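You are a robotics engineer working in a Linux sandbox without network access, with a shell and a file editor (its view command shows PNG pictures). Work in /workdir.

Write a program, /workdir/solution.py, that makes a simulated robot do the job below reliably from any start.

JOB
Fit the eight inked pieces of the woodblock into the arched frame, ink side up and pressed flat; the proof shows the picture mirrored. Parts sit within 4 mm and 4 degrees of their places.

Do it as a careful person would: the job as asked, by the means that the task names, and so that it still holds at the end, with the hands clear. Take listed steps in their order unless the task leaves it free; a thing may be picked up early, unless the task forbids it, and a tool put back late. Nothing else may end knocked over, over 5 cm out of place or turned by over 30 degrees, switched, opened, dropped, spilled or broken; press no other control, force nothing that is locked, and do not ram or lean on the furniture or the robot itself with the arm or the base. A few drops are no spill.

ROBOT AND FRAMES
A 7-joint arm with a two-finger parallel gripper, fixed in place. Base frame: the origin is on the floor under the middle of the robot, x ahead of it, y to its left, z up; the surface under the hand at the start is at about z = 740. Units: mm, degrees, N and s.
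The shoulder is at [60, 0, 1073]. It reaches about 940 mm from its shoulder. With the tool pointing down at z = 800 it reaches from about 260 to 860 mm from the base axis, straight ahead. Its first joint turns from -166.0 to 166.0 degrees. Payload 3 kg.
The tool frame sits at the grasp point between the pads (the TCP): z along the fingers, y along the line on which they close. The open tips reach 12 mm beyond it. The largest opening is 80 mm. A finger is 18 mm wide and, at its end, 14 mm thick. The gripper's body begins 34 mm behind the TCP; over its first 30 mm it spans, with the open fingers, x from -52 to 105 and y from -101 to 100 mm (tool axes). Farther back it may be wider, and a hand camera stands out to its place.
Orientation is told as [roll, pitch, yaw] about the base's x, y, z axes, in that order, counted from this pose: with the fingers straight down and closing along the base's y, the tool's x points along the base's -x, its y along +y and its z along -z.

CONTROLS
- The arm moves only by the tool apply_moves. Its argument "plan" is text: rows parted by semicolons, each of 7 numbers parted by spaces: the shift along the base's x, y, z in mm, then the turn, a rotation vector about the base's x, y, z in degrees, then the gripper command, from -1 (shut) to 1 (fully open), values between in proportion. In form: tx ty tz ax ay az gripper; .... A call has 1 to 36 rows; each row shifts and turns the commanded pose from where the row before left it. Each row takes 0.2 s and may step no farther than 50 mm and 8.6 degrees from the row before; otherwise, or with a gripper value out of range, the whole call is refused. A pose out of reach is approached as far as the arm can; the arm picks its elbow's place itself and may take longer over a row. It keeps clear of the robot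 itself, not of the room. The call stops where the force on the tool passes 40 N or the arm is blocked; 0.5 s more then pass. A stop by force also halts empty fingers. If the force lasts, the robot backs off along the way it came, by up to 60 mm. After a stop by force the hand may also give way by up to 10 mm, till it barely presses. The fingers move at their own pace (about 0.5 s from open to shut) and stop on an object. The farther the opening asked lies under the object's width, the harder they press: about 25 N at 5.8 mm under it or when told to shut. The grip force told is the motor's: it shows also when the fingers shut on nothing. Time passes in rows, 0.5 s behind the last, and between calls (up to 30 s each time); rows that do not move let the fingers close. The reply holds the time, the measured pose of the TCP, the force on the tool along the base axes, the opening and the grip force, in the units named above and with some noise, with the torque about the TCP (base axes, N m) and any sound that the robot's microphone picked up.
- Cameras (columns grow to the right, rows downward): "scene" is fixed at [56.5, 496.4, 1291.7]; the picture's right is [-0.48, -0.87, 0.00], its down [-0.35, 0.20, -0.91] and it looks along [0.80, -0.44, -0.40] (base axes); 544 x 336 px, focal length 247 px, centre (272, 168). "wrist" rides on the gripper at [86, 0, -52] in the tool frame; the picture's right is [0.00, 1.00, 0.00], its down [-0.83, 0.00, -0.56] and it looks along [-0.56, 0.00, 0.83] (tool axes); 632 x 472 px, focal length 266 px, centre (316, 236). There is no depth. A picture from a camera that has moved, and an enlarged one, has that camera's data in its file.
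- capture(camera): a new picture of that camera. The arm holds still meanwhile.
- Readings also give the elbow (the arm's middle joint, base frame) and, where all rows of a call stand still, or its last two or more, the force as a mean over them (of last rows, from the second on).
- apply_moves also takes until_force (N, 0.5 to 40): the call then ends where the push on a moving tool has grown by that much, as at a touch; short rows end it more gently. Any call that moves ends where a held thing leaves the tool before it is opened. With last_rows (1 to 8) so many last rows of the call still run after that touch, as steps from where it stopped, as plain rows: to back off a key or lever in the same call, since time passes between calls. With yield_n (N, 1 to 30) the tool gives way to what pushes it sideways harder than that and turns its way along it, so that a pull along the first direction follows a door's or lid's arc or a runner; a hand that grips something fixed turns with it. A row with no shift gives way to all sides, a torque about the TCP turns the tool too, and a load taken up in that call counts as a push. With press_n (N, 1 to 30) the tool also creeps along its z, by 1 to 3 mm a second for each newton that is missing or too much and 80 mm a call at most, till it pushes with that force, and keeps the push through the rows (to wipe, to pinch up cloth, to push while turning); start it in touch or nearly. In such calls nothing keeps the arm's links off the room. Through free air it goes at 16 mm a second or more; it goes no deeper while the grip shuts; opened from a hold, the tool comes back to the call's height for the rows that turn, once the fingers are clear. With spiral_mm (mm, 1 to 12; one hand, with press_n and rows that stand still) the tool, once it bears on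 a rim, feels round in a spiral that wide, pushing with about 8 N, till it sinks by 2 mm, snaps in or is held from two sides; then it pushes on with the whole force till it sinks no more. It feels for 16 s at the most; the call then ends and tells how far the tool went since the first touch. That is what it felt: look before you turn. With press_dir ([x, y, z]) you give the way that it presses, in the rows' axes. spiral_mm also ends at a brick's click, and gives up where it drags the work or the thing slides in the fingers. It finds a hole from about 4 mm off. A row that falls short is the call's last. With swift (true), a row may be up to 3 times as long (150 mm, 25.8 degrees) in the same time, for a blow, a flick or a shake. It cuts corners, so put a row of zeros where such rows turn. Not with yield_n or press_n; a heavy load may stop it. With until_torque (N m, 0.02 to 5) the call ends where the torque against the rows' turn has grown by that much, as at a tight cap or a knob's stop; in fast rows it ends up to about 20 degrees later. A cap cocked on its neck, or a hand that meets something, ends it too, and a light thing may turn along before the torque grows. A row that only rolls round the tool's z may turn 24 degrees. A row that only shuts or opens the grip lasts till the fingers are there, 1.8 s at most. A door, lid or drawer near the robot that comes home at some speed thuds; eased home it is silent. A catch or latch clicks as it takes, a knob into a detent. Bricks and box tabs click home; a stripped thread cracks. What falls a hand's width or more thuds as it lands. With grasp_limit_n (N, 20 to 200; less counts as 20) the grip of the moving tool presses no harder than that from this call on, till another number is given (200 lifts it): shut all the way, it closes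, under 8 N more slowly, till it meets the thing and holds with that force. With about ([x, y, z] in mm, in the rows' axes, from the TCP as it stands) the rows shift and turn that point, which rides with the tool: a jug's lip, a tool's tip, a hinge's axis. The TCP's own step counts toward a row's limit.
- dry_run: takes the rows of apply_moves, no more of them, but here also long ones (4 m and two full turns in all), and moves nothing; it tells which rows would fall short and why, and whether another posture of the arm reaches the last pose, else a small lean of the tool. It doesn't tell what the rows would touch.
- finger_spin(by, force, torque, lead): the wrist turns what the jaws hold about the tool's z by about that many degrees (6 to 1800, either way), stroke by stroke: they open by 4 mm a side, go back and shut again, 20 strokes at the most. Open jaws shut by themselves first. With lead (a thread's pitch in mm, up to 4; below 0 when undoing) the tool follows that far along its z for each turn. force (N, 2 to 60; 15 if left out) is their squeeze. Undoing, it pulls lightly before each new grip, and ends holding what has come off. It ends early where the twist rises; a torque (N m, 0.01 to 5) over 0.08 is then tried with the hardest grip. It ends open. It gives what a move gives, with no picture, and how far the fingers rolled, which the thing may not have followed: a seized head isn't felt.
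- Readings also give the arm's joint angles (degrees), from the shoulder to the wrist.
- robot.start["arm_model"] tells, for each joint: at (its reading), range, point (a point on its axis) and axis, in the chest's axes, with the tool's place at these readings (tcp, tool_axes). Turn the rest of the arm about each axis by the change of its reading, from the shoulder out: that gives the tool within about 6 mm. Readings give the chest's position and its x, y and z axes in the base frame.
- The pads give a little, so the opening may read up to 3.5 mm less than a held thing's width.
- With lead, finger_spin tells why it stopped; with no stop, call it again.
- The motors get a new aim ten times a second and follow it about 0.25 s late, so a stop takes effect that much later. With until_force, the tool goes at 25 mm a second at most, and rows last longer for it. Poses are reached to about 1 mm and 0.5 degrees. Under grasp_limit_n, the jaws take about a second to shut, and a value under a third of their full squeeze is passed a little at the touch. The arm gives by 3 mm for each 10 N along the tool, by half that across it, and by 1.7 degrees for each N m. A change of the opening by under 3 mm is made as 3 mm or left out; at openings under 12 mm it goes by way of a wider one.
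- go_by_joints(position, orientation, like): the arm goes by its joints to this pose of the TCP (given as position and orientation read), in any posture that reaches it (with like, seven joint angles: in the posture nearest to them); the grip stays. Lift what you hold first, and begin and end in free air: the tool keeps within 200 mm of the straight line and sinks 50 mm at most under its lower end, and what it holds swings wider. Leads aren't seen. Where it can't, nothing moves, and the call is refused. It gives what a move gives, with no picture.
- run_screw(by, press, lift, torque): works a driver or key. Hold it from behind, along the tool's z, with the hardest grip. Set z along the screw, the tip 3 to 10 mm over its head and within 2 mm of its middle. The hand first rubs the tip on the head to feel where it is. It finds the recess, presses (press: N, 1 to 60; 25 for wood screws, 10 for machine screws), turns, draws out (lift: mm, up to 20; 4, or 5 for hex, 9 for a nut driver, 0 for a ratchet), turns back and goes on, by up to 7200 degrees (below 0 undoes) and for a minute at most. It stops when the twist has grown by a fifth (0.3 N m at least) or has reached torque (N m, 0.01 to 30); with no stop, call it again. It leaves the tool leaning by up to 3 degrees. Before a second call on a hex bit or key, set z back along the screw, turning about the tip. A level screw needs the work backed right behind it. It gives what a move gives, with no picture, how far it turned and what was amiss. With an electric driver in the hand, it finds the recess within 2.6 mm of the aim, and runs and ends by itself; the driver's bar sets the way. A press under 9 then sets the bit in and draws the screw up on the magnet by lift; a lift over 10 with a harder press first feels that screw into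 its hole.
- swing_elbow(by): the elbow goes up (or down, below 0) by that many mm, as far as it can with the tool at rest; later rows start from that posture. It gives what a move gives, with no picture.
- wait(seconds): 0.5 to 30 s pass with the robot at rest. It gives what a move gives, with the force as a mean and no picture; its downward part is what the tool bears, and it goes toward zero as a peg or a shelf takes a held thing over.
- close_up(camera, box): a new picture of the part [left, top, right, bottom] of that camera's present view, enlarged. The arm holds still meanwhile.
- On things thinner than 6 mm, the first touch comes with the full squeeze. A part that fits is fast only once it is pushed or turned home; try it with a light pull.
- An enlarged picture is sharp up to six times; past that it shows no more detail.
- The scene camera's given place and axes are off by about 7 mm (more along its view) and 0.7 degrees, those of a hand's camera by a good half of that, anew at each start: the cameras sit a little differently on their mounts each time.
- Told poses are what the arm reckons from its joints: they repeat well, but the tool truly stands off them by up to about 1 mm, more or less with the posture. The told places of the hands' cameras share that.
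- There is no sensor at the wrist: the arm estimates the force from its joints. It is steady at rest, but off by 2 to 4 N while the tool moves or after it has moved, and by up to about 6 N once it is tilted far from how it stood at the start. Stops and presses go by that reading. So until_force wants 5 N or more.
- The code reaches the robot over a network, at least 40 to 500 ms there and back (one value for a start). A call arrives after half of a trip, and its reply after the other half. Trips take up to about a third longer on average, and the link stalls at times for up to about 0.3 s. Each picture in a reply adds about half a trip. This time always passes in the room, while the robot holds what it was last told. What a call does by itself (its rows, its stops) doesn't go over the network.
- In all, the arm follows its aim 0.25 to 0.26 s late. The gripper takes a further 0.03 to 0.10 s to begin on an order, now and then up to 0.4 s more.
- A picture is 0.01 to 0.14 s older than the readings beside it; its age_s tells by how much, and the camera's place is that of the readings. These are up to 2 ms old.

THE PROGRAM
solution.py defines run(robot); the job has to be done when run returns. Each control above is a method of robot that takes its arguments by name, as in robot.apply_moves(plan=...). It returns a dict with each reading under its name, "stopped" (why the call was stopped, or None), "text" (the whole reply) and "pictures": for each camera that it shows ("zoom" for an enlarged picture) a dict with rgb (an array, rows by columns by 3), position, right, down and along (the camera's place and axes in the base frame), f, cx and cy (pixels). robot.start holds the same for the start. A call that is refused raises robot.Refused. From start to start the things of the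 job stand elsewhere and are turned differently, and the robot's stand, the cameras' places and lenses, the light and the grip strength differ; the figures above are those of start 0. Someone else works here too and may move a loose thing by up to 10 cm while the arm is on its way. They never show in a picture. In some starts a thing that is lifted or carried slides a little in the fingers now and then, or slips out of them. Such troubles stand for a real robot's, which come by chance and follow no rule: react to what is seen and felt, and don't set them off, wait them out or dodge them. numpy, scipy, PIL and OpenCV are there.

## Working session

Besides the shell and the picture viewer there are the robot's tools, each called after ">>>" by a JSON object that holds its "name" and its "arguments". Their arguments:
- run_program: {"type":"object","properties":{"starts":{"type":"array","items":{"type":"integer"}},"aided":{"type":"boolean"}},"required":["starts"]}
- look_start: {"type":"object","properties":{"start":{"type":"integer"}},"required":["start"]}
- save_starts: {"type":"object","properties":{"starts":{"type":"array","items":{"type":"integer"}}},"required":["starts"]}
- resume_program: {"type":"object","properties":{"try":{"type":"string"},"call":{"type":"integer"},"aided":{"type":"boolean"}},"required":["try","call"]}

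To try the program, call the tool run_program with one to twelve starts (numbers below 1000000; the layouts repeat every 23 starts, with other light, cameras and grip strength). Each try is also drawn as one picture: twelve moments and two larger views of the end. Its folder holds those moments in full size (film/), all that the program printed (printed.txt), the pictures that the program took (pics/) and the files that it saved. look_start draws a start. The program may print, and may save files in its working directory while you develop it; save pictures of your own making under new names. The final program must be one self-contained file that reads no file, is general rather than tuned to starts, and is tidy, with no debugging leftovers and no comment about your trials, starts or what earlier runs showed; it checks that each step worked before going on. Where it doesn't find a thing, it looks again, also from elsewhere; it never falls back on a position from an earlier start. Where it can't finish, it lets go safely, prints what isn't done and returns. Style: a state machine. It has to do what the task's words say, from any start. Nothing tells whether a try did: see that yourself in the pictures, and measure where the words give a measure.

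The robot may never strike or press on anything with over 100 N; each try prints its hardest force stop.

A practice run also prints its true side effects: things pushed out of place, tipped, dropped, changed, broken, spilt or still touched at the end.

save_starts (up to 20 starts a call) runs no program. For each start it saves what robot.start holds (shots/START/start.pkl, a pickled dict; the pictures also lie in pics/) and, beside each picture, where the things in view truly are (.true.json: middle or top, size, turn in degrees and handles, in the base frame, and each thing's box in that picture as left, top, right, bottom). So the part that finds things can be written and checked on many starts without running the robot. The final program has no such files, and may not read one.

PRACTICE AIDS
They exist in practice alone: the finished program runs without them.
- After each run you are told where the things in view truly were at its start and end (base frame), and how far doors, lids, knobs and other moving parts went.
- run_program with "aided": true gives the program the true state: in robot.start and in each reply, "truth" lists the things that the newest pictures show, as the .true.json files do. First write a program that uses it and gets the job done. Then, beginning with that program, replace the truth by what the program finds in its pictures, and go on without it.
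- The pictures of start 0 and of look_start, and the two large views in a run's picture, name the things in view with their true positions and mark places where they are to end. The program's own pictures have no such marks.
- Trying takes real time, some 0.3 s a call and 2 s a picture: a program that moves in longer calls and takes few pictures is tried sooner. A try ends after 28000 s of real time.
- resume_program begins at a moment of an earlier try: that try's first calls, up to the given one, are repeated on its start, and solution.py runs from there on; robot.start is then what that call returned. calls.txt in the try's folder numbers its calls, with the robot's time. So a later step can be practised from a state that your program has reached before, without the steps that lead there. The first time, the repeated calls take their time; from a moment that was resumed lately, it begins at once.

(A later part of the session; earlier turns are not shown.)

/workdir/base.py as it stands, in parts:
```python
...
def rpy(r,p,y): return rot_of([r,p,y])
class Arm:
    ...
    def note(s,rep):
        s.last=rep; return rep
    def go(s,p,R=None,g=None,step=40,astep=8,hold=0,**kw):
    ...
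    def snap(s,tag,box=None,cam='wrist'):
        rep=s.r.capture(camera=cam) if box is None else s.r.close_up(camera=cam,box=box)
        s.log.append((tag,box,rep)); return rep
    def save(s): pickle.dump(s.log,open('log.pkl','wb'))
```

View /workdir/v/r_day.png

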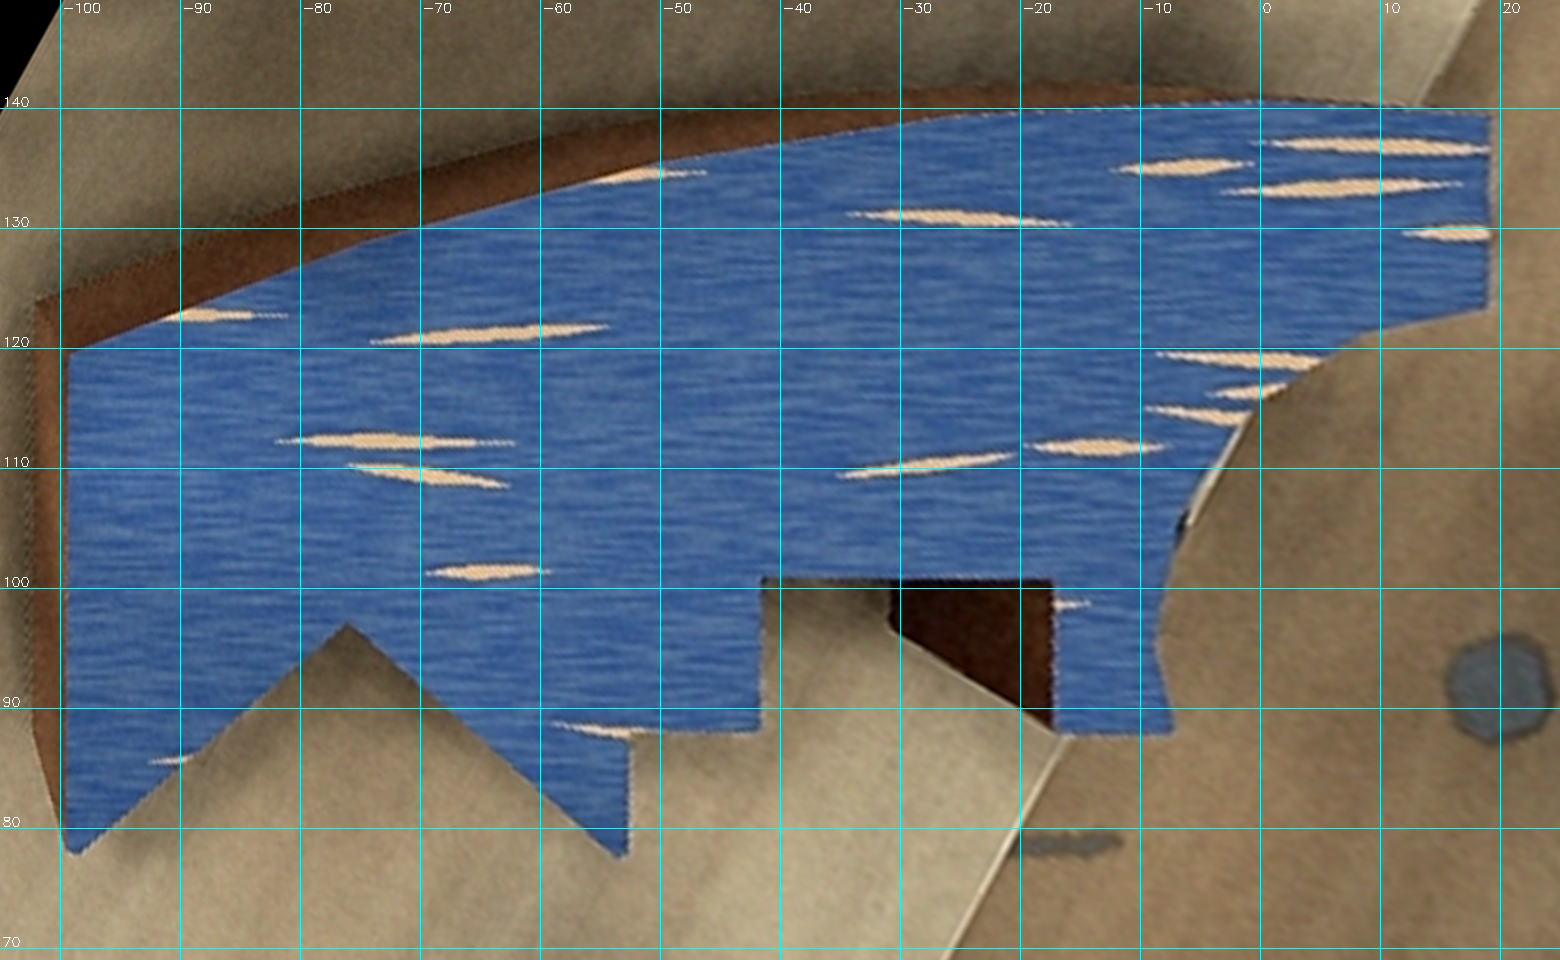

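View /workdir/v/r_evening.png

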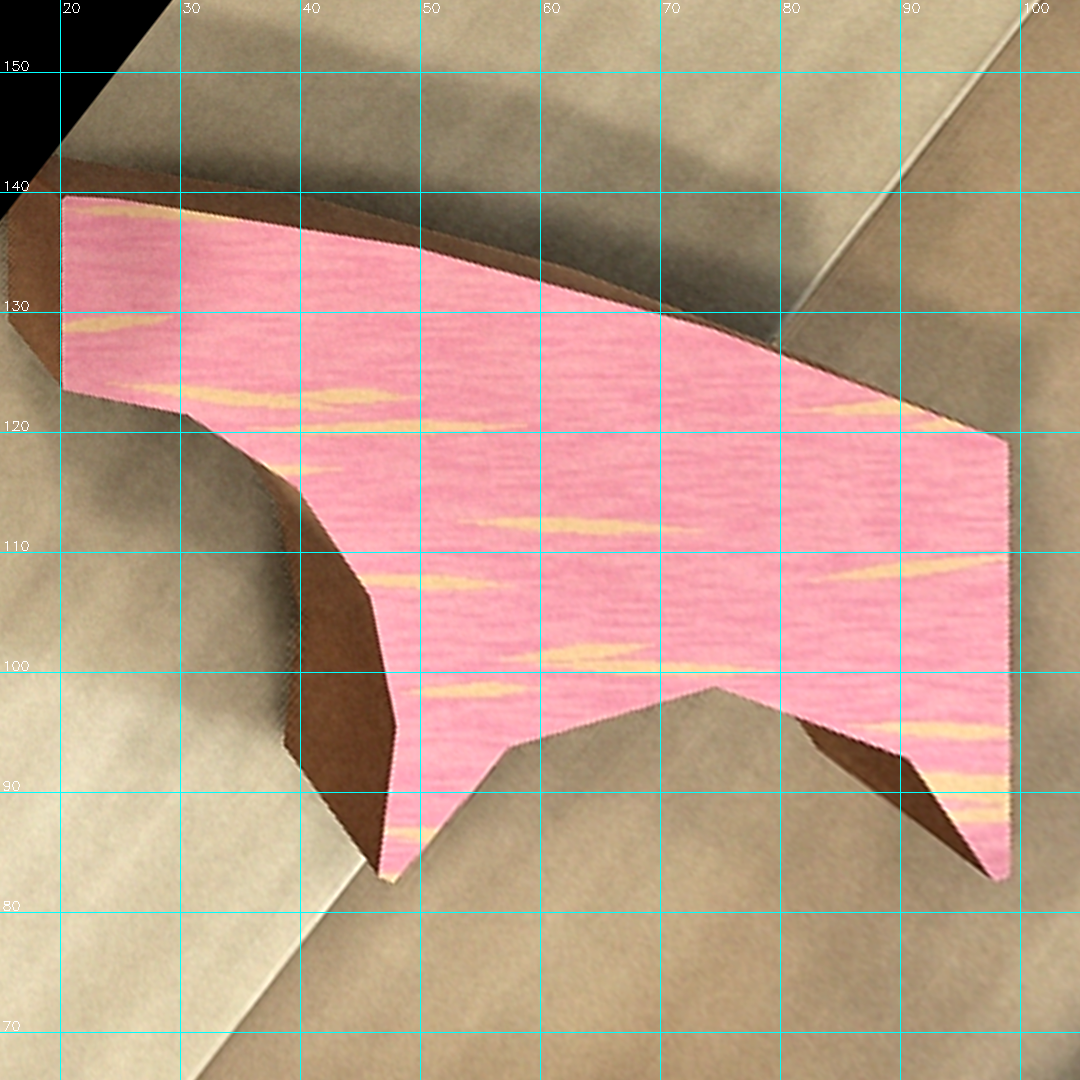

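View /workdir/v/r_sun.png

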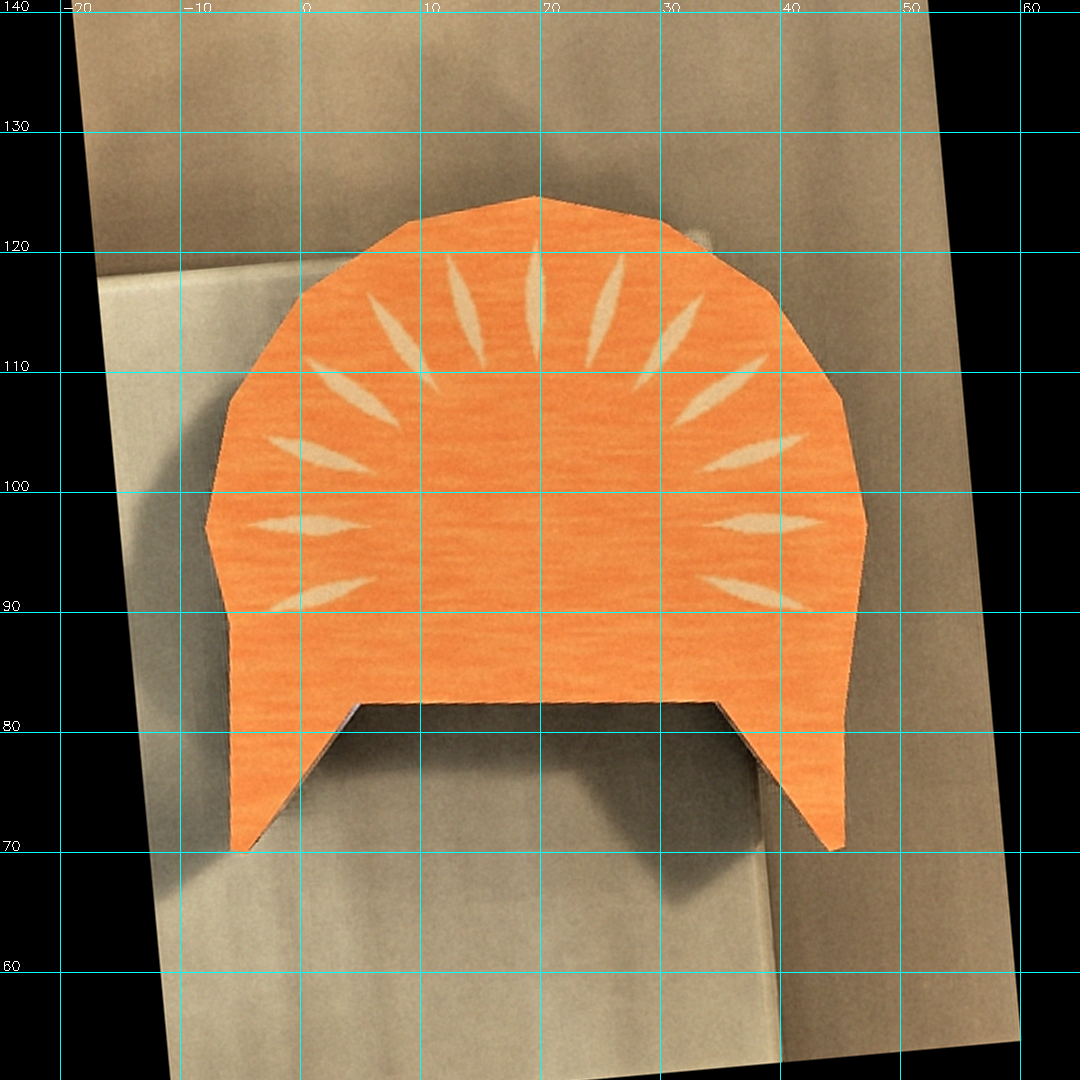

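View /workdir/v/r_frame.png

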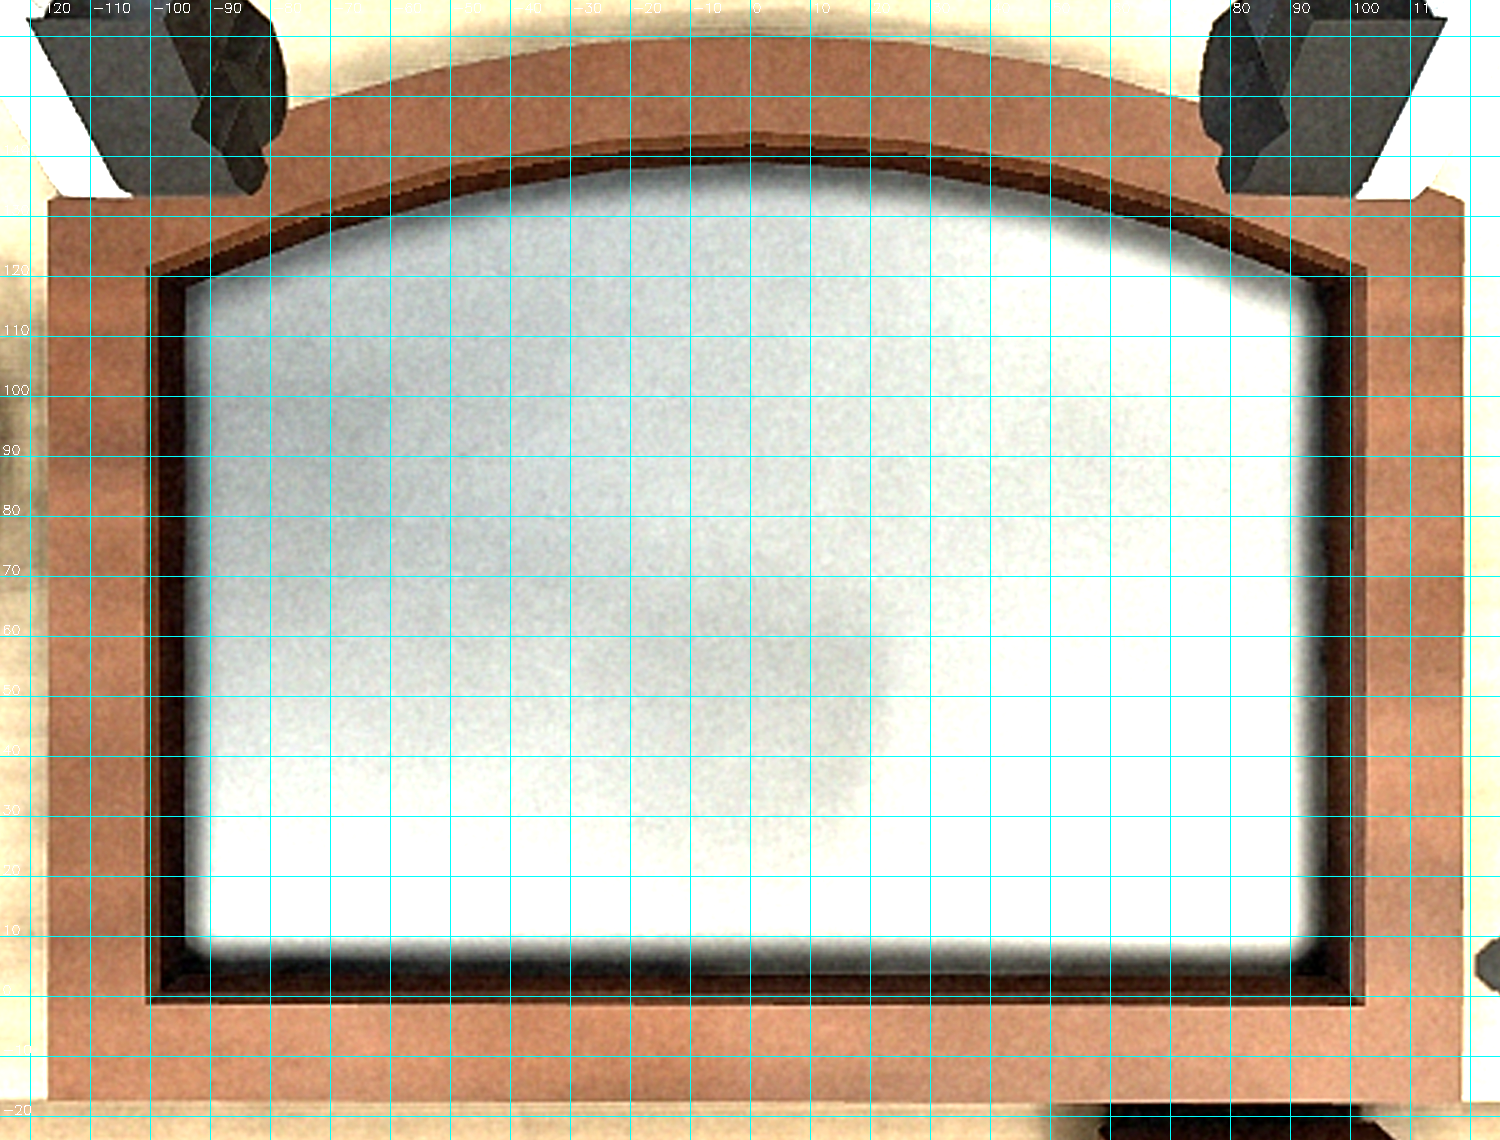

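```bash
cd /workdir; cat > design.py <<'E'
import numpy as np
def arch(x): return 142-22*(x/100)**2
S=[(20+28*np.cos(a),96+28*np.sin(a)) for a in np.radians(np.arange(0,181,22.5))]
a20=arch(0)+(arch(25)-arch(0))*.8
DES={'street':[(-100,0),(100,0),(100,26),(46,29),(-6,21),(-52,21),(-100,25)],
'gabled':[(-100,25),(-52,21),(-52,76),(-76,97),(-100,76)],
'stepped':[(-52,21),(-6,21),(-6,88),(-17,88),(-17,101),(-41,101),(-41,88),(-52,88)],
'low':[(-6,21),(46,29),(46,66),(35,81),(5,81),(-6,66)],
'tree':[(46,29),(100,26),(100,80),(91,93),(75,99),(58,94),(46,80)],
'sun':[(-6,66),(5,81),(35,81),(46,66),(46,80)]+S+[(-6,88)],
'day':[(-100,76),(-76,97),(-52,76),(-52,88),(-41,88),(-41,101),(-17,101),(-17,88),(-6,88)]+S[:3:-1]+[(20,a20)]+[(x,arch(x)) for x in (0,-25,-50,-75,-100)],
'evening':[(46,80),(58,94),(75,99),(91,93),(100,80)]+[(x,arch(x)) for x in (100,75,50,25)]+[(20,a20)]+S[4::-1]}
DES={k:np.array(v,float) for k,v in DES.items()}
E
cat > t5.py <<'E'
from base import *
from design import *
import cv2
from scipy.optimize import least_squares
from scipy.ndimage import map_coordinates, gaussian_filter1d
V,x=pickle.load(open('cal12.pkl','rb'))
for v in V:
    v['c']=v['c']+v['R']@x[3:6]; v['R']=v['R']@Rot.from_rotvec(x[:3]).as_matrix()
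T={'street':((497,305),88,772.3,(0,14.5),[10,11,12,13]),'gabled':((587,334),-176,772.7,(-76,59),[8,9]),'stepped':((580,-210),127,772.5,(-29,61),[19,20]),
'low':((587,217),-108,772.7,(20,51),[6,7]),'tree':((427,-45),95,760.8,(73,62.5),[23,24]),'sun':((489,-303),175,772.5,(20,95.5),[21,22]),
'day':((727,289),29,773.2,(-40,110),[16]),'evening':((758,7),38,773.2,(60,112),[18])}
def proj(v,P):
    Q=(P-v['c'])@v['R']; return Q[:,:2]/Q[:,2:]*v['f']+[v['cx'],v['cy']]
np.set_printoptions(precision=2,suppress=True,linewidth=200)
for n,(c,yaw,z,o,ids) in T.items():
  poly=DES[n]; E=np.roll(poly,-1,0)-poly; L=np.linalg.norm(E,axis=1); Tn=E/L[:,None]; N=np.c_[Tn[:,1],-Tn[:,0]]
  k=np.concatenate([[i]*len(np.arange(1.5,l-1.5,.5)) for i,l in enumerate(L)]).astype(int); s=np.concatenate([np.arange(1.5,l-1.5,.5) for l in L])
  B=poly[k]+Tn[k]*s[:,None]
  for vi in ids:
    v=V[vi]; img=v['rgb'].astype('f4')
    def W(p,Q): 
        return Rot.from_euler('zyx',[p[2],p[4],p[5]],degrees=True).apply(np.c_[Q-o,np.zeros(len(Q))])+[p[0],p[1],p[3]]
    p=np.array([c[0],c[1],yaw,z,0,0,.35])
    for rng in (1.5,1,.5,.4):
        Q=B-N[k]*p[6]; u=proj(v,W(p,Q)); t=proj(v,W(p,Q+Tn[k]*.1))-u; sc=np.linalg.norm(t,axis=1).mean()*10; t/=np.linalg.norm(t,axis=1)[:,None]; nn=np.c_[-t[:,1],t[:,0]]
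        r=np.arange(-rng*sc-3,rng*sc+3,.25)
        pr=np.mean([cv2.remap(img,*(u[:,None]+nn[:,None]*r[None,:,None]+t[:,None]*a).astype('f4').transpose(2,0,1),cv2.INTER_CUBIC) for a in(-1,0,1)],0)
        g=np.linalg.norm(gaussian_filter1d(pr,3,1,order=1),axis=2); g[:,:10]=0;g[:,-10:]=0
        j=g.argmax(1); i=np.arange(len(j)); d=.5*(g[i,j-1]-g[i,j+1])/(g[i,j-1]-2*g[i,j]+g[i,j+1]-1e-9)
        m=u+nn*(r[j]+d*.25)[:,None]; ok=(g[i,j]>2)&(u>3).all(1)&(u[:,0]<628)&(u[:,1]<468)
        def res(p): return np.r_[((proj(v,W(p,B-N[k]*p[6]))-m)*nn).sum(1)[ok]/sc,p[4:6]*.3]
        sol=least_squares(res,p,loss='cauchy',f_scale=.08); p=sol.x
    rr=sol.fun[:-2]
    print(n,vi,p,'rms',np.median(abs(rr)).round(3),'\n    edges',np.array([np.median(rr[k[ok]==e]) if (k[ok]==e).any() else np.nan for e in range(len(L))]))
E
python3 t5.py
```

```text
street 10 [497.36 304.46  87.96 772.33  -0.28  -0.26   0.35] rms 0.073 
    edges [ 0.01 -0.   -0.01  0.    0.02 -0.01 -0.  ]
street 11 [497.28 304.14  87.9  772.4    0.01   0.63   0.33] rms 0.033 
    edges [ 0.02   nan   nan -0.    0.   -0.    0.  ]
street 12 [497.39 304.47  87.98 772.44   0.    -0.44   0.35] rms 0.032 
    edges [ 0.01   nan -0.   -0.    0.    0.     nan]
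street 13 [497.35 304.53  87.95 772.37  -0.    -0.28   0.33] rms 0.025 
    edges [ 0. -0. -0. -0. nan nan nan]
gabled 8 [ 587.36  333.36 -176.25  772.21   -0.09   -0.      0.32] rms 0.021 
    edges [ 0.   -0.    0.   -0.01  0.01]
gabled 9 [ 587.94  333.41 -176.33  771.7    -0.06   -0.04    0.16] rms 0.017 
    edges [-0. -0. -0.  0.  0.]
stepped 19 [ 580.19 -210.75  126.44  772.55   -0.02   -0.12    0.33] rms 0.008 
    edges [-0.    0.   -0.01 -0.    0.   -0.   -0.02  0.  ]
stepped 20 [ 580.46 -210.41  126.44  772.03   -0.11   -0.01    0.3 ] rms 0.008 
    edges [ 0.  0.  0. -0. -0. -0. -0. -0.]
low 6 [ 587.22  216.39 -108.07  772.6    -0.24    0.06    0.36] rms 0.016 
    edges [ 0.   -0.    0.01 -0.    0.    0.  ]
low 7 [ 587.08  216.48 -108.06  772.81   -0.17    0.02    0.41] rms 0.017 
    edges [ 0.    0.    0.01 -0.   -0.    0.  ]
tree 23 [427.38 -45.58  94.54 760.36  -0.18  -0.01   0.33] rms 0.02 
    edges [ 0.   -0.    0.01 -0.02 -0.    0.    0.  ]
tree 24 [426.77 -45.58  94.52 761.64  -0.06  -0.01   0.56] rms 0.021 
    edges [-0.    0.   -0.01  0.    0.01 -0.01  0.  ]
sun 21 [ 489.33 -303.13  175.25  772.04   -0.11   -0.12    0.32] rms 0.012 
    edges [-0.02 -0.    0.01  0.01  0.    0.   -0.   -0.01  0.01 -0.   -0.    0.    0.    0.01  0.01]
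sun 22 [ 489.41 -302.73  175.21  772.29   -0.11   -0.      0.31] rms 0.011 
    edges [ 0.    0.    0.    0.    0.   -0.   -0.01 -0.    0.01 -0.   -0.01 -0.   -0.01  0.01  0.  ]
day 16 [727.62 288.9   28.7  771.9   -0.05   0.07   0.28] rms 0.037 
    edges [ 0.    0.01  0.06  0.06  0.02 -0.04 -0.   -0.03 -0.02 -0.04 -0.41  0.01  0.03  0.01 -0.05 -0.   -0.02 -0.03  0.02  0.01]
evening 18 [758.39   6.68  38.09 772.21  -0.17  -0.05   0.31] rms 0.011 
    edges [-0.01 -0.01  0.02 -0.   -0.    0.01 -0.   -0.    0.01  0.    0.    0.   -0.01 -0.01 -0.01]
```

```bash
cd /workdir; cat > t6.py <<'E'
from base import *
from design import *
import cv2
V,x=pickle.load(open('cal12.pkl','rb'))
for v in V:
    v['c']=v['c']+v['R']@x[3:6]; v['R']=v['R']@Rot.from_rotvec(x[:3]).as_matrix()
def proj(v,P):
    Q=(P-v['c'])@v['R']; return Q[:,:2]/Q[:,2:]*v['f']+[v['cx'],v['cy']]
def inset(poly,d):
    E=np.roll(poly,-1,0)-poly; T=E/np.linalg.norm(E,axis=1)[:,None]; N=np.c_[T[:,1],-T[:,0]]; M=np.roll(N,1,0)
    return poly-d*(N+M)/(1+(N*M).sum(1))[:,None]
out=[]
for n,vi,o,p in (('stepped',20,(-29,61),[580.46,-210.41,126.44,772.03,-0.11,-0.01]),('sun',22,(20,95.5),[489.41,-302.73,175.21,772.29,-0.11,0]),):
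    v=V[vi]; im=cv2.resize(np.clip(v['rgb'][:,:,::-1]*1.6,0,255).astype('u1'),None,fx=3,fy=3,interpolation=cv2.INTER_CUBIC)
    Q=inset(DES[n],.3)
    for dz,col in((0,(0,0,255)),(-20,(255,0,0)),(-22,(0,255,0))):
        u=proj(v,Rot.from_euler('zyx',[p[2],p[4],p[5]],degrees=True).apply(np.c_[Q-o,np.full(len(Q),dz)])+[p[0],p[1],p[3]])
        for a in u: cv2.circle(im,tuple(np.round((a+.5)*3-.5).astype(int)),2,col,-1)
    out.append(im[:600,300:1800])
cv2.imwrite('v/a.png',np.vstack(out))
E
python3 t6.py
```

```text
(no output)
```

View /workdir/v/a.png

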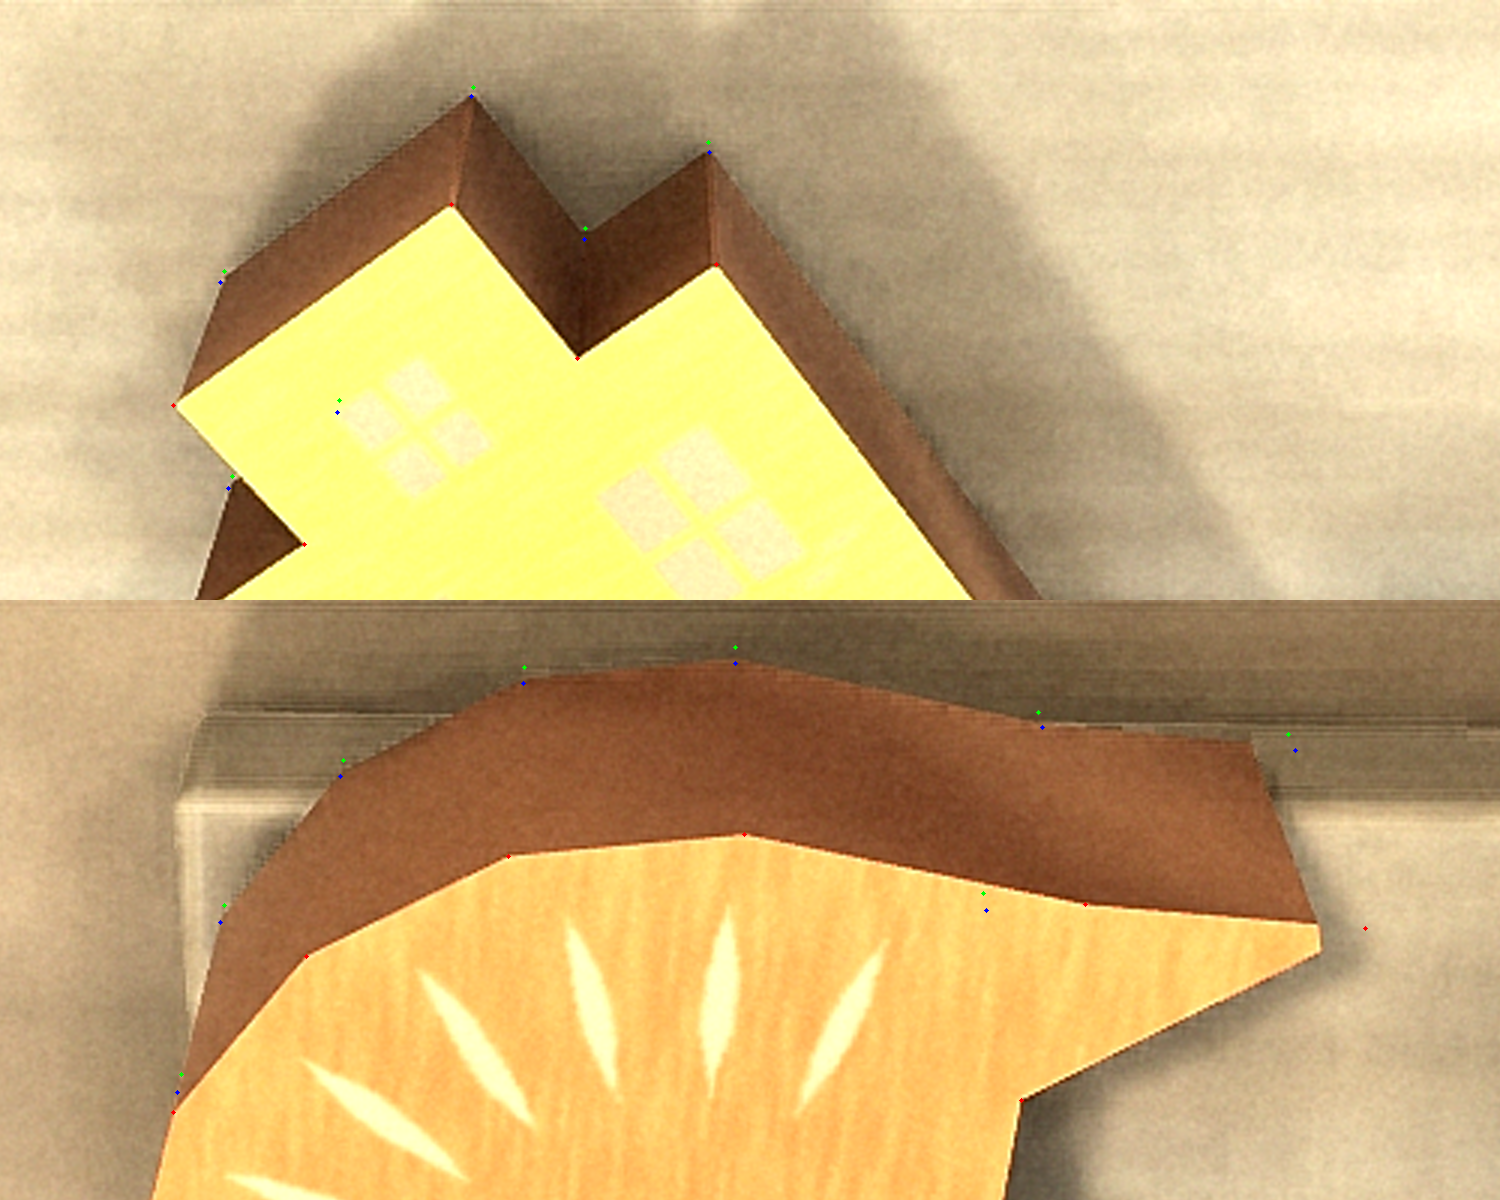

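```bash
cd /workdir; cat base.py > solution.py; cat >> solution.py <<'E'
def run(robot):
    a=Arm(robot)
    def pr(tag,r): print(tag,r['time_s'],r['position'],r['orientation'],r['contact_force'],r['gripper_width'],r['grasp_force'],r['stopped'],r['joint angles'])
    def mv(tag,rows,**k):
        r=robot.apply_moves(plan='; '.join(' '.join('%.3f'%v for v in x) for x in rows),**k); a.note(r); pr(tag,r); return r
    pr('go',a.go([580,-210,850],rpy(0,0,36.4)))
    for i in range(2): pr('wait',robot.wait(seconds=.5))
    for i in range(3): mv('zero',[[0]*6+[1]])
    for i in range(6): mv('x+.2',[[.2,0,0,0,0,0,1]])
    for i in range(6): mv('x-.2',[[-.2,0,0,0,0,0,1]])
    for i in range(4): mv('rz.2',[[0,0,0,0,0,.2,1]])
    for i in range(3): pr('fix',a.go([580,-210,850],rpy(0,0,36.4)))
    a.snap('open')
    for depth in (5,8,12):
        pr('down',a.go([580,-210,774+12-depth],g=.6,step=20,hold=1))
        r=mv('close',[[0]*6+[-1]])
        r=mv('hold',[[0]*6+[-1]]*2)
        a.g=-1
        a.snap('closed%d'%depth)
        pr('up',a.go([580,-210,830],hold=1))
        a.snap('lift%d'%depth)
        if depth==8:
            a.snap('liftz',[158,236,474,472])
            a.snap('scene',[190,235,230,275],'scene')
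        pr('dn',a.go([580,-210,774+12-depth+3],hold=1))
        r=mv('touch',[[0,0,-1,0,0,0,-1]]*10,until_force=6); print(r['text'])
        pr('wait',robot.wait(seconds=.5))
        mv('zero',[[0]*6+[-1]])
        mv('open',[[0]*6+[.6]])
        pr('up',a.go([580,-210,830],g=.6))
    pr('go',a.go([568,50,830],rpy(0,0,0),g=-1))
    a.snap('shut')
    pr('go',a.go([568,50,780]))
    r=mv('touch',[[0,0,-1,0,0,0,-1]]*20,until_force=6)
    pr('wait',robot.wait(seconds=.5))
    for i in range(3): mv('more',[[0,0,-1,0,0,0,-1]]+[[0]*6+[-1]]*2)
    for i in range(8): mv('less',[[0,0,1,0,0,0,-1]]+[[0]*6+[-1]]*2)
    pr('go',a.go([568,50,850]))
    a.save()
E
```

```text
(no output)
```

>>> {"name": "run_program", "arguments": {"starts": [12]}}

```text
start 12: the program ran to its end; ended at 104 s after 81 calls; force stops 0; side effects: none; picture: runs/006_start12/film.png
truly, at the start (base frame, mm): arched block frame middle [568.0, 50.0, 762.0], turned -90.0 degrees; street piece middle [497.0, 305.0, 763.0], turned 88.0 degrees; gabled house piece middle [587.0, 334.0, 763.0], turned -176.0 degrees; stepped house piece middle [580.0, -210.0, 763.0], turned 127.0 degrees; low house piece middle [587.0, 217.0, 763.0], turned -108.0 degrees; tree piece middle [427.0, -45.0, 751.0], turned 95.0 degrees; sun piece middle [489.0, -303.0, 763.0], turned 175.0 degrees; day sky piece middle [727.0, 289.0, 763.0], turned 29.0 degrees; evening sky piece middle [758.0, 7.0, 763.0], turned 38.0 degrees; inking board middle [625.0, 50.0, 746.0], turned -90.0 degrees
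truly, at the end (base frame, mm): arched block frame middle [568.0, 50.0, 762.0], turned -90.0 degrees; street piece middle [497.0, 305.0, 763.0], turned 88.0 degrees; gabled house piece middle [587.0, 334.0, 763.0], turned -176.0 degrees; stepped house piece middle [578.0, -210.0, 763.0], turned 126.0 degrees; low house piece middle [587.0, 217.0, 763.0], turned -108.0 degrees; tree piece middle [427.0, -45.0, 751.0], turned 95.0 degrees; sun piece middle [489.0, -303.0, 763.0], turned 175.0 degrees; day sky piece middle [727.0, 289.0, 763.0], turned 29.0 degrees; evening sky piece middle [758.0, 7.0, 763.0], turned 38.0 degrees; inking board middle [625.0, 50.0, 746.0], turned -90.0 degrees; yellow t-shirt middle [948.0, -80.0, 762.0], its own corners (two of the hem, then the upper outer ends) [[999.0, -57.0, 743.0], [944.0, -86.0, 742.0], [916.0, -18.0, 741.0], [992.0, -195.0, 741.0]], the middle of its top edge [903.0, -115.0, 742.0], 22% lying open; woodcut proof middle [961.0, 256.0, 860.0], turned -91.0 degrees
4.9, 123.0, 6.2, 24.8, -62.7]
zero 75.6 [580.4, -210.1, 774.0] [0.0, 0.1, 36.4] [0.3, -0.3, 1.2] 44.5 37.5 None [-16.5, 32.5, -4.9, 123.0, 6.2, 24.8, -62.7]
open 76.8 [580.3, -210.1, 773.9] [0.0, 0.1, 36.4] [1.2, 0.6, 1.4] 64.5 0.1 None [-16.5, 32.5, -4.9, 123.1, 6.2, 24.8, -62.7]
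up 78.1 [579.9, -209.3, 830.2] [0.0, 0.1, 36.4] [1.1, -0.2, -0.2] 64.5 0.1 None [-15.7, 24.7, -5.9, 124.8, 4.8, 30.7, -61.6]
go 80.3 [568.1, 49.3, 830.4] [0.1, 0.1, -0.3] [-0.6, -0.7, 0.8] 0.0 29.2 None [13.4, 18.9, -7.3, 135.1, 5.4, 26.3, 2.0]
go 82.1 [568.0, 49.1, 779.2] [0.3, -0.3, 0.4] [0.8, 0.3, 1.9] 0.0 28.9 None [11.7, 26.5, -5.2, 133.9, 7.6, 19.5, -0.5]
touch 84.9 [567.6, 50.0, 773.5] [0.3, -0.3, 0.5] [0.4, 0.2, 2.4] 0.0 28.8 stopped in row 9: the force on the tool changed by as much as was asked; the commanded pose now lies on the row's line, as far along as the tool got [11.6, 27.4, -4.9, 133.7, 7.7, 18.9, -0.6]
wait 86.2 [567.5, 49.9, 773.5] [0.3, -0.3, 0.5] [0.8, 0.1, 2.0] 0.0 29.0 None [11.5, 27.4, -4.9, 133.7, 7.7, 18.8, -0.6]
more 87.7 [567.6, 50.0, 773.5] [0.2, -0.3, 0.4] [-0.2, 0.0, 4.5] 0.0 28.6 None [11.6, 27.4, -5.0, 133.7, 7.7, 18.9, -0.5]
more 89.1 [567.6, 50.0, 773.5] [0.2, -0.3, 0.4] [-1.4, 0.1, 6.8] 0.0 28.4 None [11.7, 27.4, -5.1, 133.6, 7.6, 18.9, -0.4]
more 90.6 [567.6, 50.0, 773.5] [0.1, -0.3, 0.4] [-2.4, -0.1, 9.7] 0.0 28.8 None [11.8, 27.4, -5.1, 133.6, 7.5, 19.0, -0.3]
less 92.1 [567.6, 50.0, 773.5] [0.2, -0.3, 0.4] [-1.4, 0.2, 7.2] 0.0 28.1 None [11.7, 27.4, -5.1, 133.6, 7.6, 18.9, -0.4]
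less 93.5 [567.6, 50.0, 773.5] [0.2, -0.3, 0.4] [-0.3, 0.2, 5.0] 0.0 29.0 None [11.6, 27.4, -5.0, 133.6, 7.7, 18.9, -0.5]
less 95.0 [567.5, 49.9, 773.5] [0.3, -0.3, 0.5] [0.3, 0.0, 2.3] 0.0 28.8 None [11.5, 27.4, -4.9, 133.7, 7.7, 18.8, -0.6]
less 96.5 [567.5, 49.8, 774.3] [0.3, -0.3, 0.5] [-0.7, -0.2, 0.1] 0.0 29.2 None [11.6, 27.2, -4.9, 133.7, 7.7, 18.9, -0.6]
less 98.0 [567.5, 49.8, 775.6] [0.3, -0.3, 0.5] [-0.6, 0.3, 0.0] 0.0 28.2 None [11.6, 27.1, -5.0, 133.8, 7.7, 19.1, -0.5]
less 99.4 [567.7, 49.7, 776.6] [0.3, -0.3, 0.5] [-0.9, 0.2, -0.2] 0.0 28.7 None [11.6, 26.9, -5.0, 133.8, 7.6, 19.2, -0.5]
less 100.9 [567.6, 49.7, 777.3] [0.3, -0.3, 0.5] [-0.4, 0.3, -0.7] 0.0 28.8 None [11.6, 26.8, -5.0, 133.9, 7.6, 19.3, -0.5]
less 102.4 [567.7, 49.8, 778.5] [0.3, -0.3, 0.5] [0.0, 1.1, -1.1] 0.0 28.9 None [11.7, 26.6, -5.1, 133.9, 7.6, 19.4, -0.5]
go 103.6 [567.5, 49.8, 849.5] [-0.3, -0.1, 0.0] [0.2, 0.1, 0.4] 0.0 28.7 None [14.1, 16.0, -8.0, 135.6, 4.0, 28.5, 2.9]
```

```bash
cd /workdir; head -82 runs/006_start12/printed.txt | cut -c1-200; python3 -c "
import pickle,cv2,numpy as np
log=pickle.load(open('runs/006_start12/log.pkl','rb'))
l=[cv2.resize(list(r['pictures'].values())[0]['rgb'][:,:,::-1],(632,472)) for t,b,r in log]
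print([t for t,b,r in log])
l=[l[i] for i in (0,1,2,3,4,5,6,8,9)]
cv2.imwrite('v/a.png',np.vstack([np.hstack(l[i:i+3]) for i in range(0,9,3)]))
"
```

```text
go 2.6 [579.9, -210.3, 849.9] [0.0, 0.2, 36.3] [-0.1, -0.1, 0.7] 80.0 0.0 None [-13.0, 22.4, -8.8, 125.0, 5.9, 33.2, -62.4]
wait 3.9 [580.0, -210.2, 850.1] [0.0, 0.1, 36.3] [-0.2, -0.3, 0.5] 80.0 0.0 None [-13.0, 22.3, -8.8, 125.0, 5.9, 33.1, -62.3]
wait 5.3 [580.0, -210.2, 850.1] [0.0, 0.1, 36.3] [-0.1, -0.4, 0.9] 80.0 0.0 None [-13.0, 22.3, -8.8, 125.0, 5.9, 33.1, -62.3]
zero 6.4 [580.0, -210.2, 850.1] [0.0, 0.1, 36.3] [-0.2, -0.5, 0.7] 80.0 0.0 None [-13.0, 22.3, -8.8, 125.0, 5.9, 33.1, -62.3]
zero 7.5 [580.0, -210.2, 850.1] [0.0, 0.1, 36.3] [-0.1, -0.5, 0.7] 80.0 0.0 None [-13.0, 22.3, -8.8, 125.0, 5.9, 33.1, -62.3]
zero 8.5 [580.0, -210.2, 850.1] [0.0, 0.1, 36.3] [-0.1, -0.4, 0.7] 80.0 0.0 None [-13.0, 22.3, -8.8, 125.0, 5.9, 33.1, -62.3]
x+.2 9.6 [581.0, -210.0, 850.1] [0.0, 0.1, 36.3] [-1.4, -0.3, -0.9] 80.0 0.1 None [-13.0, 22.5, -8.8, 124.8, 5.9, 33.2, -62.3]
x+.2 10.7 [580.9, -210.0, 850.0] [0.0, 0.1, 36.3] [-1.6, -0.4, -0.8] 80.0 0.0 None [-13.0, 22.5, -8.8, 124.8, 5.9, 33.2, -62.3]
x+.2 11.7 [580.9, -210.0, 850.0] [0.0, 0.1, 36.3] [-1.5, -0.2, -0.8] 80.0 0.0 None [-13.0, 22.5, -8.8, 124.8, 5.9, 33.2, -62.3]
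x+.2 12.8 [580.9, -210.0, 850.0] [0.0, 0.1, 36.3] [-1.4, -0.1, -0.7] 80.0 0.1 None [-13.0, 22.5, -8.8, 124.8, 5.9, 33.2, -62.3]
x+.2 13.8 [580.9, -210.0, 850.0] [0.0, 0.1, 36.3] [-1.5, -0.3, -0.7] 80.0 0.1 None [-13.0, 22.5, -8.8, 124.8, 5.9, 33.2, -62.3]
x+.2 14.9 [581.9, -209.9, 850.2] [0.0, 0.1, 36.3] [-1.1, 0.4, 0.1] 80.0 0.1 None [-12.9, 22.6, -8.7, 124.6, 5.9, 33.3, -62.2]
x-.2 16.0 [581.8, -210.0, 850.2] [0.0, 0.1, 36.3] [-1.1, 0.7, 0.2] 80.0 0.1 None [-12.9, 22.6, -8.7, 124.6, 5.9, 33.3, -62.2]
x-.2 17.1 [580.8, -210.2, 850.0] [0.0, 0.1, 36.3] [-0.1, 0.7, 0.1] 80.0 0.2 None [-13.0, 22.4, -8.8, 124.8, 5.9, 33.2, -62.3]
x-.2 18.1 [580.9, -210.1, 850.0] [0.0, 0.1, 36.3] [-0.1, 0.8, 0.1] 80.0 0.1 None [-13.0, 22.5, -8.7, 124.8, 5.9, 33.2, -62.3]
x-.2 19.2 [580.9, -210.1, 850.0] [0.0, 0.1, 36.3] [-0.1, 0.6, 0.0] 80.0 0.1 None [-13.0, 22.5, -8.7, 124.8, 5.9, 33.2, -62.3]
x-.2 20.2 [580.9, -210.1, 850.0] [0.0, 0.1, 36.3] [-0.2, 1.0, 0.1] 80.0 0.1 None [-13.0, 22.5, -8.7, 124.8, 5.9, 33.2, -62.3]
x-.2 21.4 [580.9, -210.1, 850.0] [0.0, 0.1, 36.3] [-0.1, 0.8, 0.2] 80.0 0.1 None [-13.0, 22.5, -8.7, 124.8, 5.9, 33.2, -62.3]
rz.2 22.4 [580.9, -210.2, 850.0] [0.0, 0.1, 36.8] [0.5, 0.4, -0.1] 80.0 0.0 None [-13.1, 22.5, -8.7, 124.8, 5.8, 33.2, -62.7]
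rz.2 23.5 [580.9, -210.1, 850.1] [0.0, 0.1, 36.8] [0.3, 0.3, -0.3] 80.0 0.1 None [-13.1, 22.4, -8.7, 124.8, 5.8, 33.2, -62.7]
rz.2 24.5 [580.9, -210.1, 850.1] [0.0, 0.1, 36.8] [0.5, 0.4, 0.1] 80.0 0.0 None [-13.1, 22.4, -8.7, 124.8, 5.8, 33.2, -62.7]
rz.2 25.6 [580.9, -210.2, 850.1] [0.0, 0.1, 37.3] [0.4, 0.7, -0.1] 80.0 0.1 None [-13.2, 22.4, -8.6, 124.8, 5.7, 33.2, -63.2]
fix 26.7 [579.6, -209.6, 850.0] [0.0, 0.1, 36.3] [0.6, -0.7, 1.1] 80.0 0.0 None [-12.9, 22.3, -8.8, 125.1, 5.8, 33.1, -62.2]
fix 27.7 [579.6, -209.8, 850.0] [0.0, 0.1, 36.3] [0.6, -0.6, 1.2] 80.0 0.0 None [-13.0, 22.3, -8.7, 125.1, 5.8, 33.1, -62.2]
fix 28.8 [580.3, -210.4, 850.0] [-0.3, -0.3, 36.2] [-0.2, -1.4, 0.3] 80.0 0.0 None [-13.2, 22.3, -8.6, 125.2, 6.2, 32.5, -62.6]
down 31.1 [579.8, -209.4, 780.9] [0.3, -0.1, 36.8] [-0.4, -0.7, 1.9] 64.0 0.0 None [-14.9, 31.5, -6.4, 123.3, 8.2, 25.8, -64.6]
close 32.9 [579.8, -209.3, 781.0] [0.3, -0.1, 36.8] [-0.4, -0.4, 2.2] 44.1 36.9 None [-14.9, 31.5, -6.4, 123.4, 8.2, 25.8, -64.6]
hold 34.2 [579.8, -209.3, 781.0] [0.3, -0.1, 36.8] [-0.4, -0.6, 2.1] 44.1 37.1 None [-14.9, 31.5, -6.4, 123.4, 8.2, 25.8, -64.6]
up 36.2 [580.2, -210.6, 830.6] [0.1, -0.2, 36.3] [1.3, 0.0, -1.0] 44.1 37.6 None [-14.1, 24.9, -7.6, 124.7, 6.7, 30.9, -63.1]
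dn 38.2 [579.7, -209.9, 783.8] [-0.1, 0.2, 36.3] [-1.3, -0.9, 1.2] 44.1 37.4 None [-14.6, 31.1, -6.7, 123.6, 7.3, 25.7, -63.3]
touch 40.3 [579.9, -210.4, 781.3] [-0.1, 0.2, 36.3] [-0.7, -0.3, 3.1] 44.1 37.1 stopped in row 6: the force on the tool changed by as much as was asked; the commanded pose now lies on the row's line, 
time_s: 40.3
position: [579.9, -210.4, 781.3]
orientation: [-0.1, 0.2, 36.3]
contact_force: [-0.7, -0.3, 3.1]
ft_torque: [-0.11, -0.03, -0.07]
gripper_width: 44.1
grasp_force: 37.1
joint angles: [-14.8, 31.5, -6.5, 123.4, 7.4, 25.4, -63.4]
elbow: [285.0, -68.9, 1299.7]
joints allow a turn about the tool's z of: [220.0, -190.0]
chest position: [-0.0, 0.1, 1073.0]
chest axes: [[1.0, 0.0, 0.0], [0.0, 1.0, 0.0], [0.0, 0.0, 1.0]]
stopped in row 6: the force on the tool changed by as much as was asked; the commanded pose now lies on the row's line, as far along as the tool got
wait 41.7 [579.9, -210.4, 781.3] [-0.1, 0.2, 36.3] [-0.5, -0.3, 2.6] 44.1 36.7 None [-14.8, 31.5, -6.5, 123.4, 7.4, 25.5, -63.4]
zero 42.7 [579.9, -210.4, 781.3] [-0.1, 0.2, 36.3] [-0.5, -0.5, 2.6] 44.1 37.3 None [-14.8, 31.5, -6.5, 123.4, 7.4, 25.5, -63.4]
open 44.0 [579.9, -210.4, 781.2] [-0.1, 0.2, 36.3] [-0.5, -0.2, 2.1] 64.0 0.1 None [-14.8, 31.5, -6.5, 123.4, 7.4, 25.5, -63.4]
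up 45.2 [579.8, -209.5, 830.1] [-0.1, 0.2, 36.4] [0.5, 0.8, -1.2] 64.0 0.0 None [-13.9, 24.8, -7.6, 124.9, 5.8, 30.6, -62.2]
down 46.9 [580.5, -210.1, 777.2] [0.3, -0.1, 36.4] [0.0, -1.0, 2.2] 64.0 0.0 None [-15.7, 32.1, -5.7, 122.9, 7.6, 25.5, -63.7]
close 48.6 [580.1, -209.8, 777.4] [0.3, -0.1, 36.4] [0.9, -0.8, 1.0] 44.3 36.6 None [-15.7, 32.0, -5.7, 123.1, 7.5, 25.4, -63.7]
hold 49.9 [580.1, -209.8, 777.4] [0.3, -0.1, 36.4] [1.1, -1.1, 1.0] 44.3 37.0 None [-15.7, 32.0, -5.7, 123.1, 7.5, 25.4, -63.7]
up 51.9 [580.1, -209.9, 830.5] [-0.2, 0.2, 36.4] [-0.4, 0.1, 0.1] 44.3 37.0 None [-14.4, 24.8, -7.2, 124.8, 5.4, 30.7, -62.1]
dn 55.0 [579.4, -210.6, 780.7] [0.1, -0.4, 36.3] [0.3, 0.7, 0.5] 44.3 37.2 None [-16.3, 31.5, -5.2, 123.5, 7.4, 25.2, -63.8]
touch 57.4 [579.8, -210.5, 777.5] [0.1, -0.3, 36.3] [0.1, 0.4, 2.7] 44.3 36.7 stopped in row 6: the force on the tool changed by as much as was asked; the commanded pose now lies on the row's line, as
time_s: 57.4
position: [579.8, -210.5, 777.5]
orientation: [0.1, -0.3, 36.3]
contact_force: [0.1, 0.4, 2.7]
ft_torque: [-0.05, -0.04, 0.13]
gripper_width: 44.3
grasp_force: 36.7
joint angles: [-16.3, 31.9, -5.2, 123.3, 7.4, 25.0, -63.7]
elbow: [285.1, -73.9, 1298.1]
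joints allow a turn about the tool's z of: [220.0, -190.0]
chest position: [-0.0, 0.1, 1073.0]
chest axes: [[1.0, 0.0, 0.0], [0.0, 1.0, 0.0], [0.0, 0.0, 1.0]]
stopped in row 6: the force on the tool changed by as much as was asked; the commanded pose now lies on the row's line, as far along as the tool got
wait 58.7 [579.8, -210.5, 777.5] [0.2, -0.3, 36.3] [0.1, 0.3, 2.3] 44.3 37.5 None [-16.3, 31.9, -5.2, 123.3, 7.4, 25.0, -63.7]
zero 59.8 [579.8, -210.5, 777.5] [0.2, -0.3, 36.3] [0.1, 0.1, 2.5] 44.3 37.8 None [-16.3, 31.9, -5.2, 123.3, 7.4, 25.0, -63.7]
open 61.0 [579.8, -210.5, 777.4] [0.2, -0.3, 36.3] [-0.1, 0.2, 1.8] 64.5 0.1 None [-16.3, 31.9, -5.2, 123.3, 7.4, 25.0, -63.7]
up 62.3 [579.8, -210.2, 830.1] [-0.2, 0.0, 36.8] [-0.1, 0.4, 0.2] 64.5 0.1 None [-15.1, 24.7, -6.6, 125.0, 5.3, 30.3, -62.5]
down 64.0 [580.2, -209.3, 773.7] [-0.2, 0.0, 36.3] [1.0, -0.6, 2.4] 64.5 0.1 None [-16.1, 32.4, -5.2, 123.3, 6.6, 24.4, -62.8]
close 65.7 [580.3, -209.3, 773.9] [-0.1, 0.0, 36.3] [0.1, -0.7, 2.3] 44.5 37.2 None [-16.1, 32.4, -5.2, 123.2, 6.6, 24.5, -62.8]
hold 67.0 [580.2, -209.3, 773.9] [-0.1, 0.0, 36.3] [-0.1, -0.9, 2.3] 44.5 37.4 None [-16.1, 32.4, -5.2, 123.2, 6.6, 24.5, -62.8]
up 69.0 [580.1, -210.5, 830.1] [-0.1, 0.0, 36.3] [-0.8, 0.0, -0.7] 44.5 36.8 None [-15.4, 24.8, -6.3, 124.8, 5.0, 30.5, -61.8]
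dn 71.0 [580.3, -209.8, 776.7] [0.0, 0.1, 36.3] [-0.3, -1.0, -0.8] 44.5 36.8 None [-16.4, 32.0, -5.1, 123.2, 6.1, 25.0, -62.5]
touch 73.2 [580.3, -210.1, 773.9] [0.0, 0.1, 36.4] [0.0, -0.5, 1.7] 44.5 36.9 stopped in row 6: the force on the tool changed by as much as was asked; the commanded pose now lies on the row's line, as
time_s: 73.2
position: [580.3, -210.1, 773.9]
orientation: [0.0, 0.1, 36.4]
contact_force: [0.0, -0.5, 1.7]
ft_torque: [0.05, 0.08, -0.01]
['open', 'closed5', 'lift5', 'closed8', 'lift8', 'liftz', 'scene', 'closed12', 'lift12', 'shut']
```

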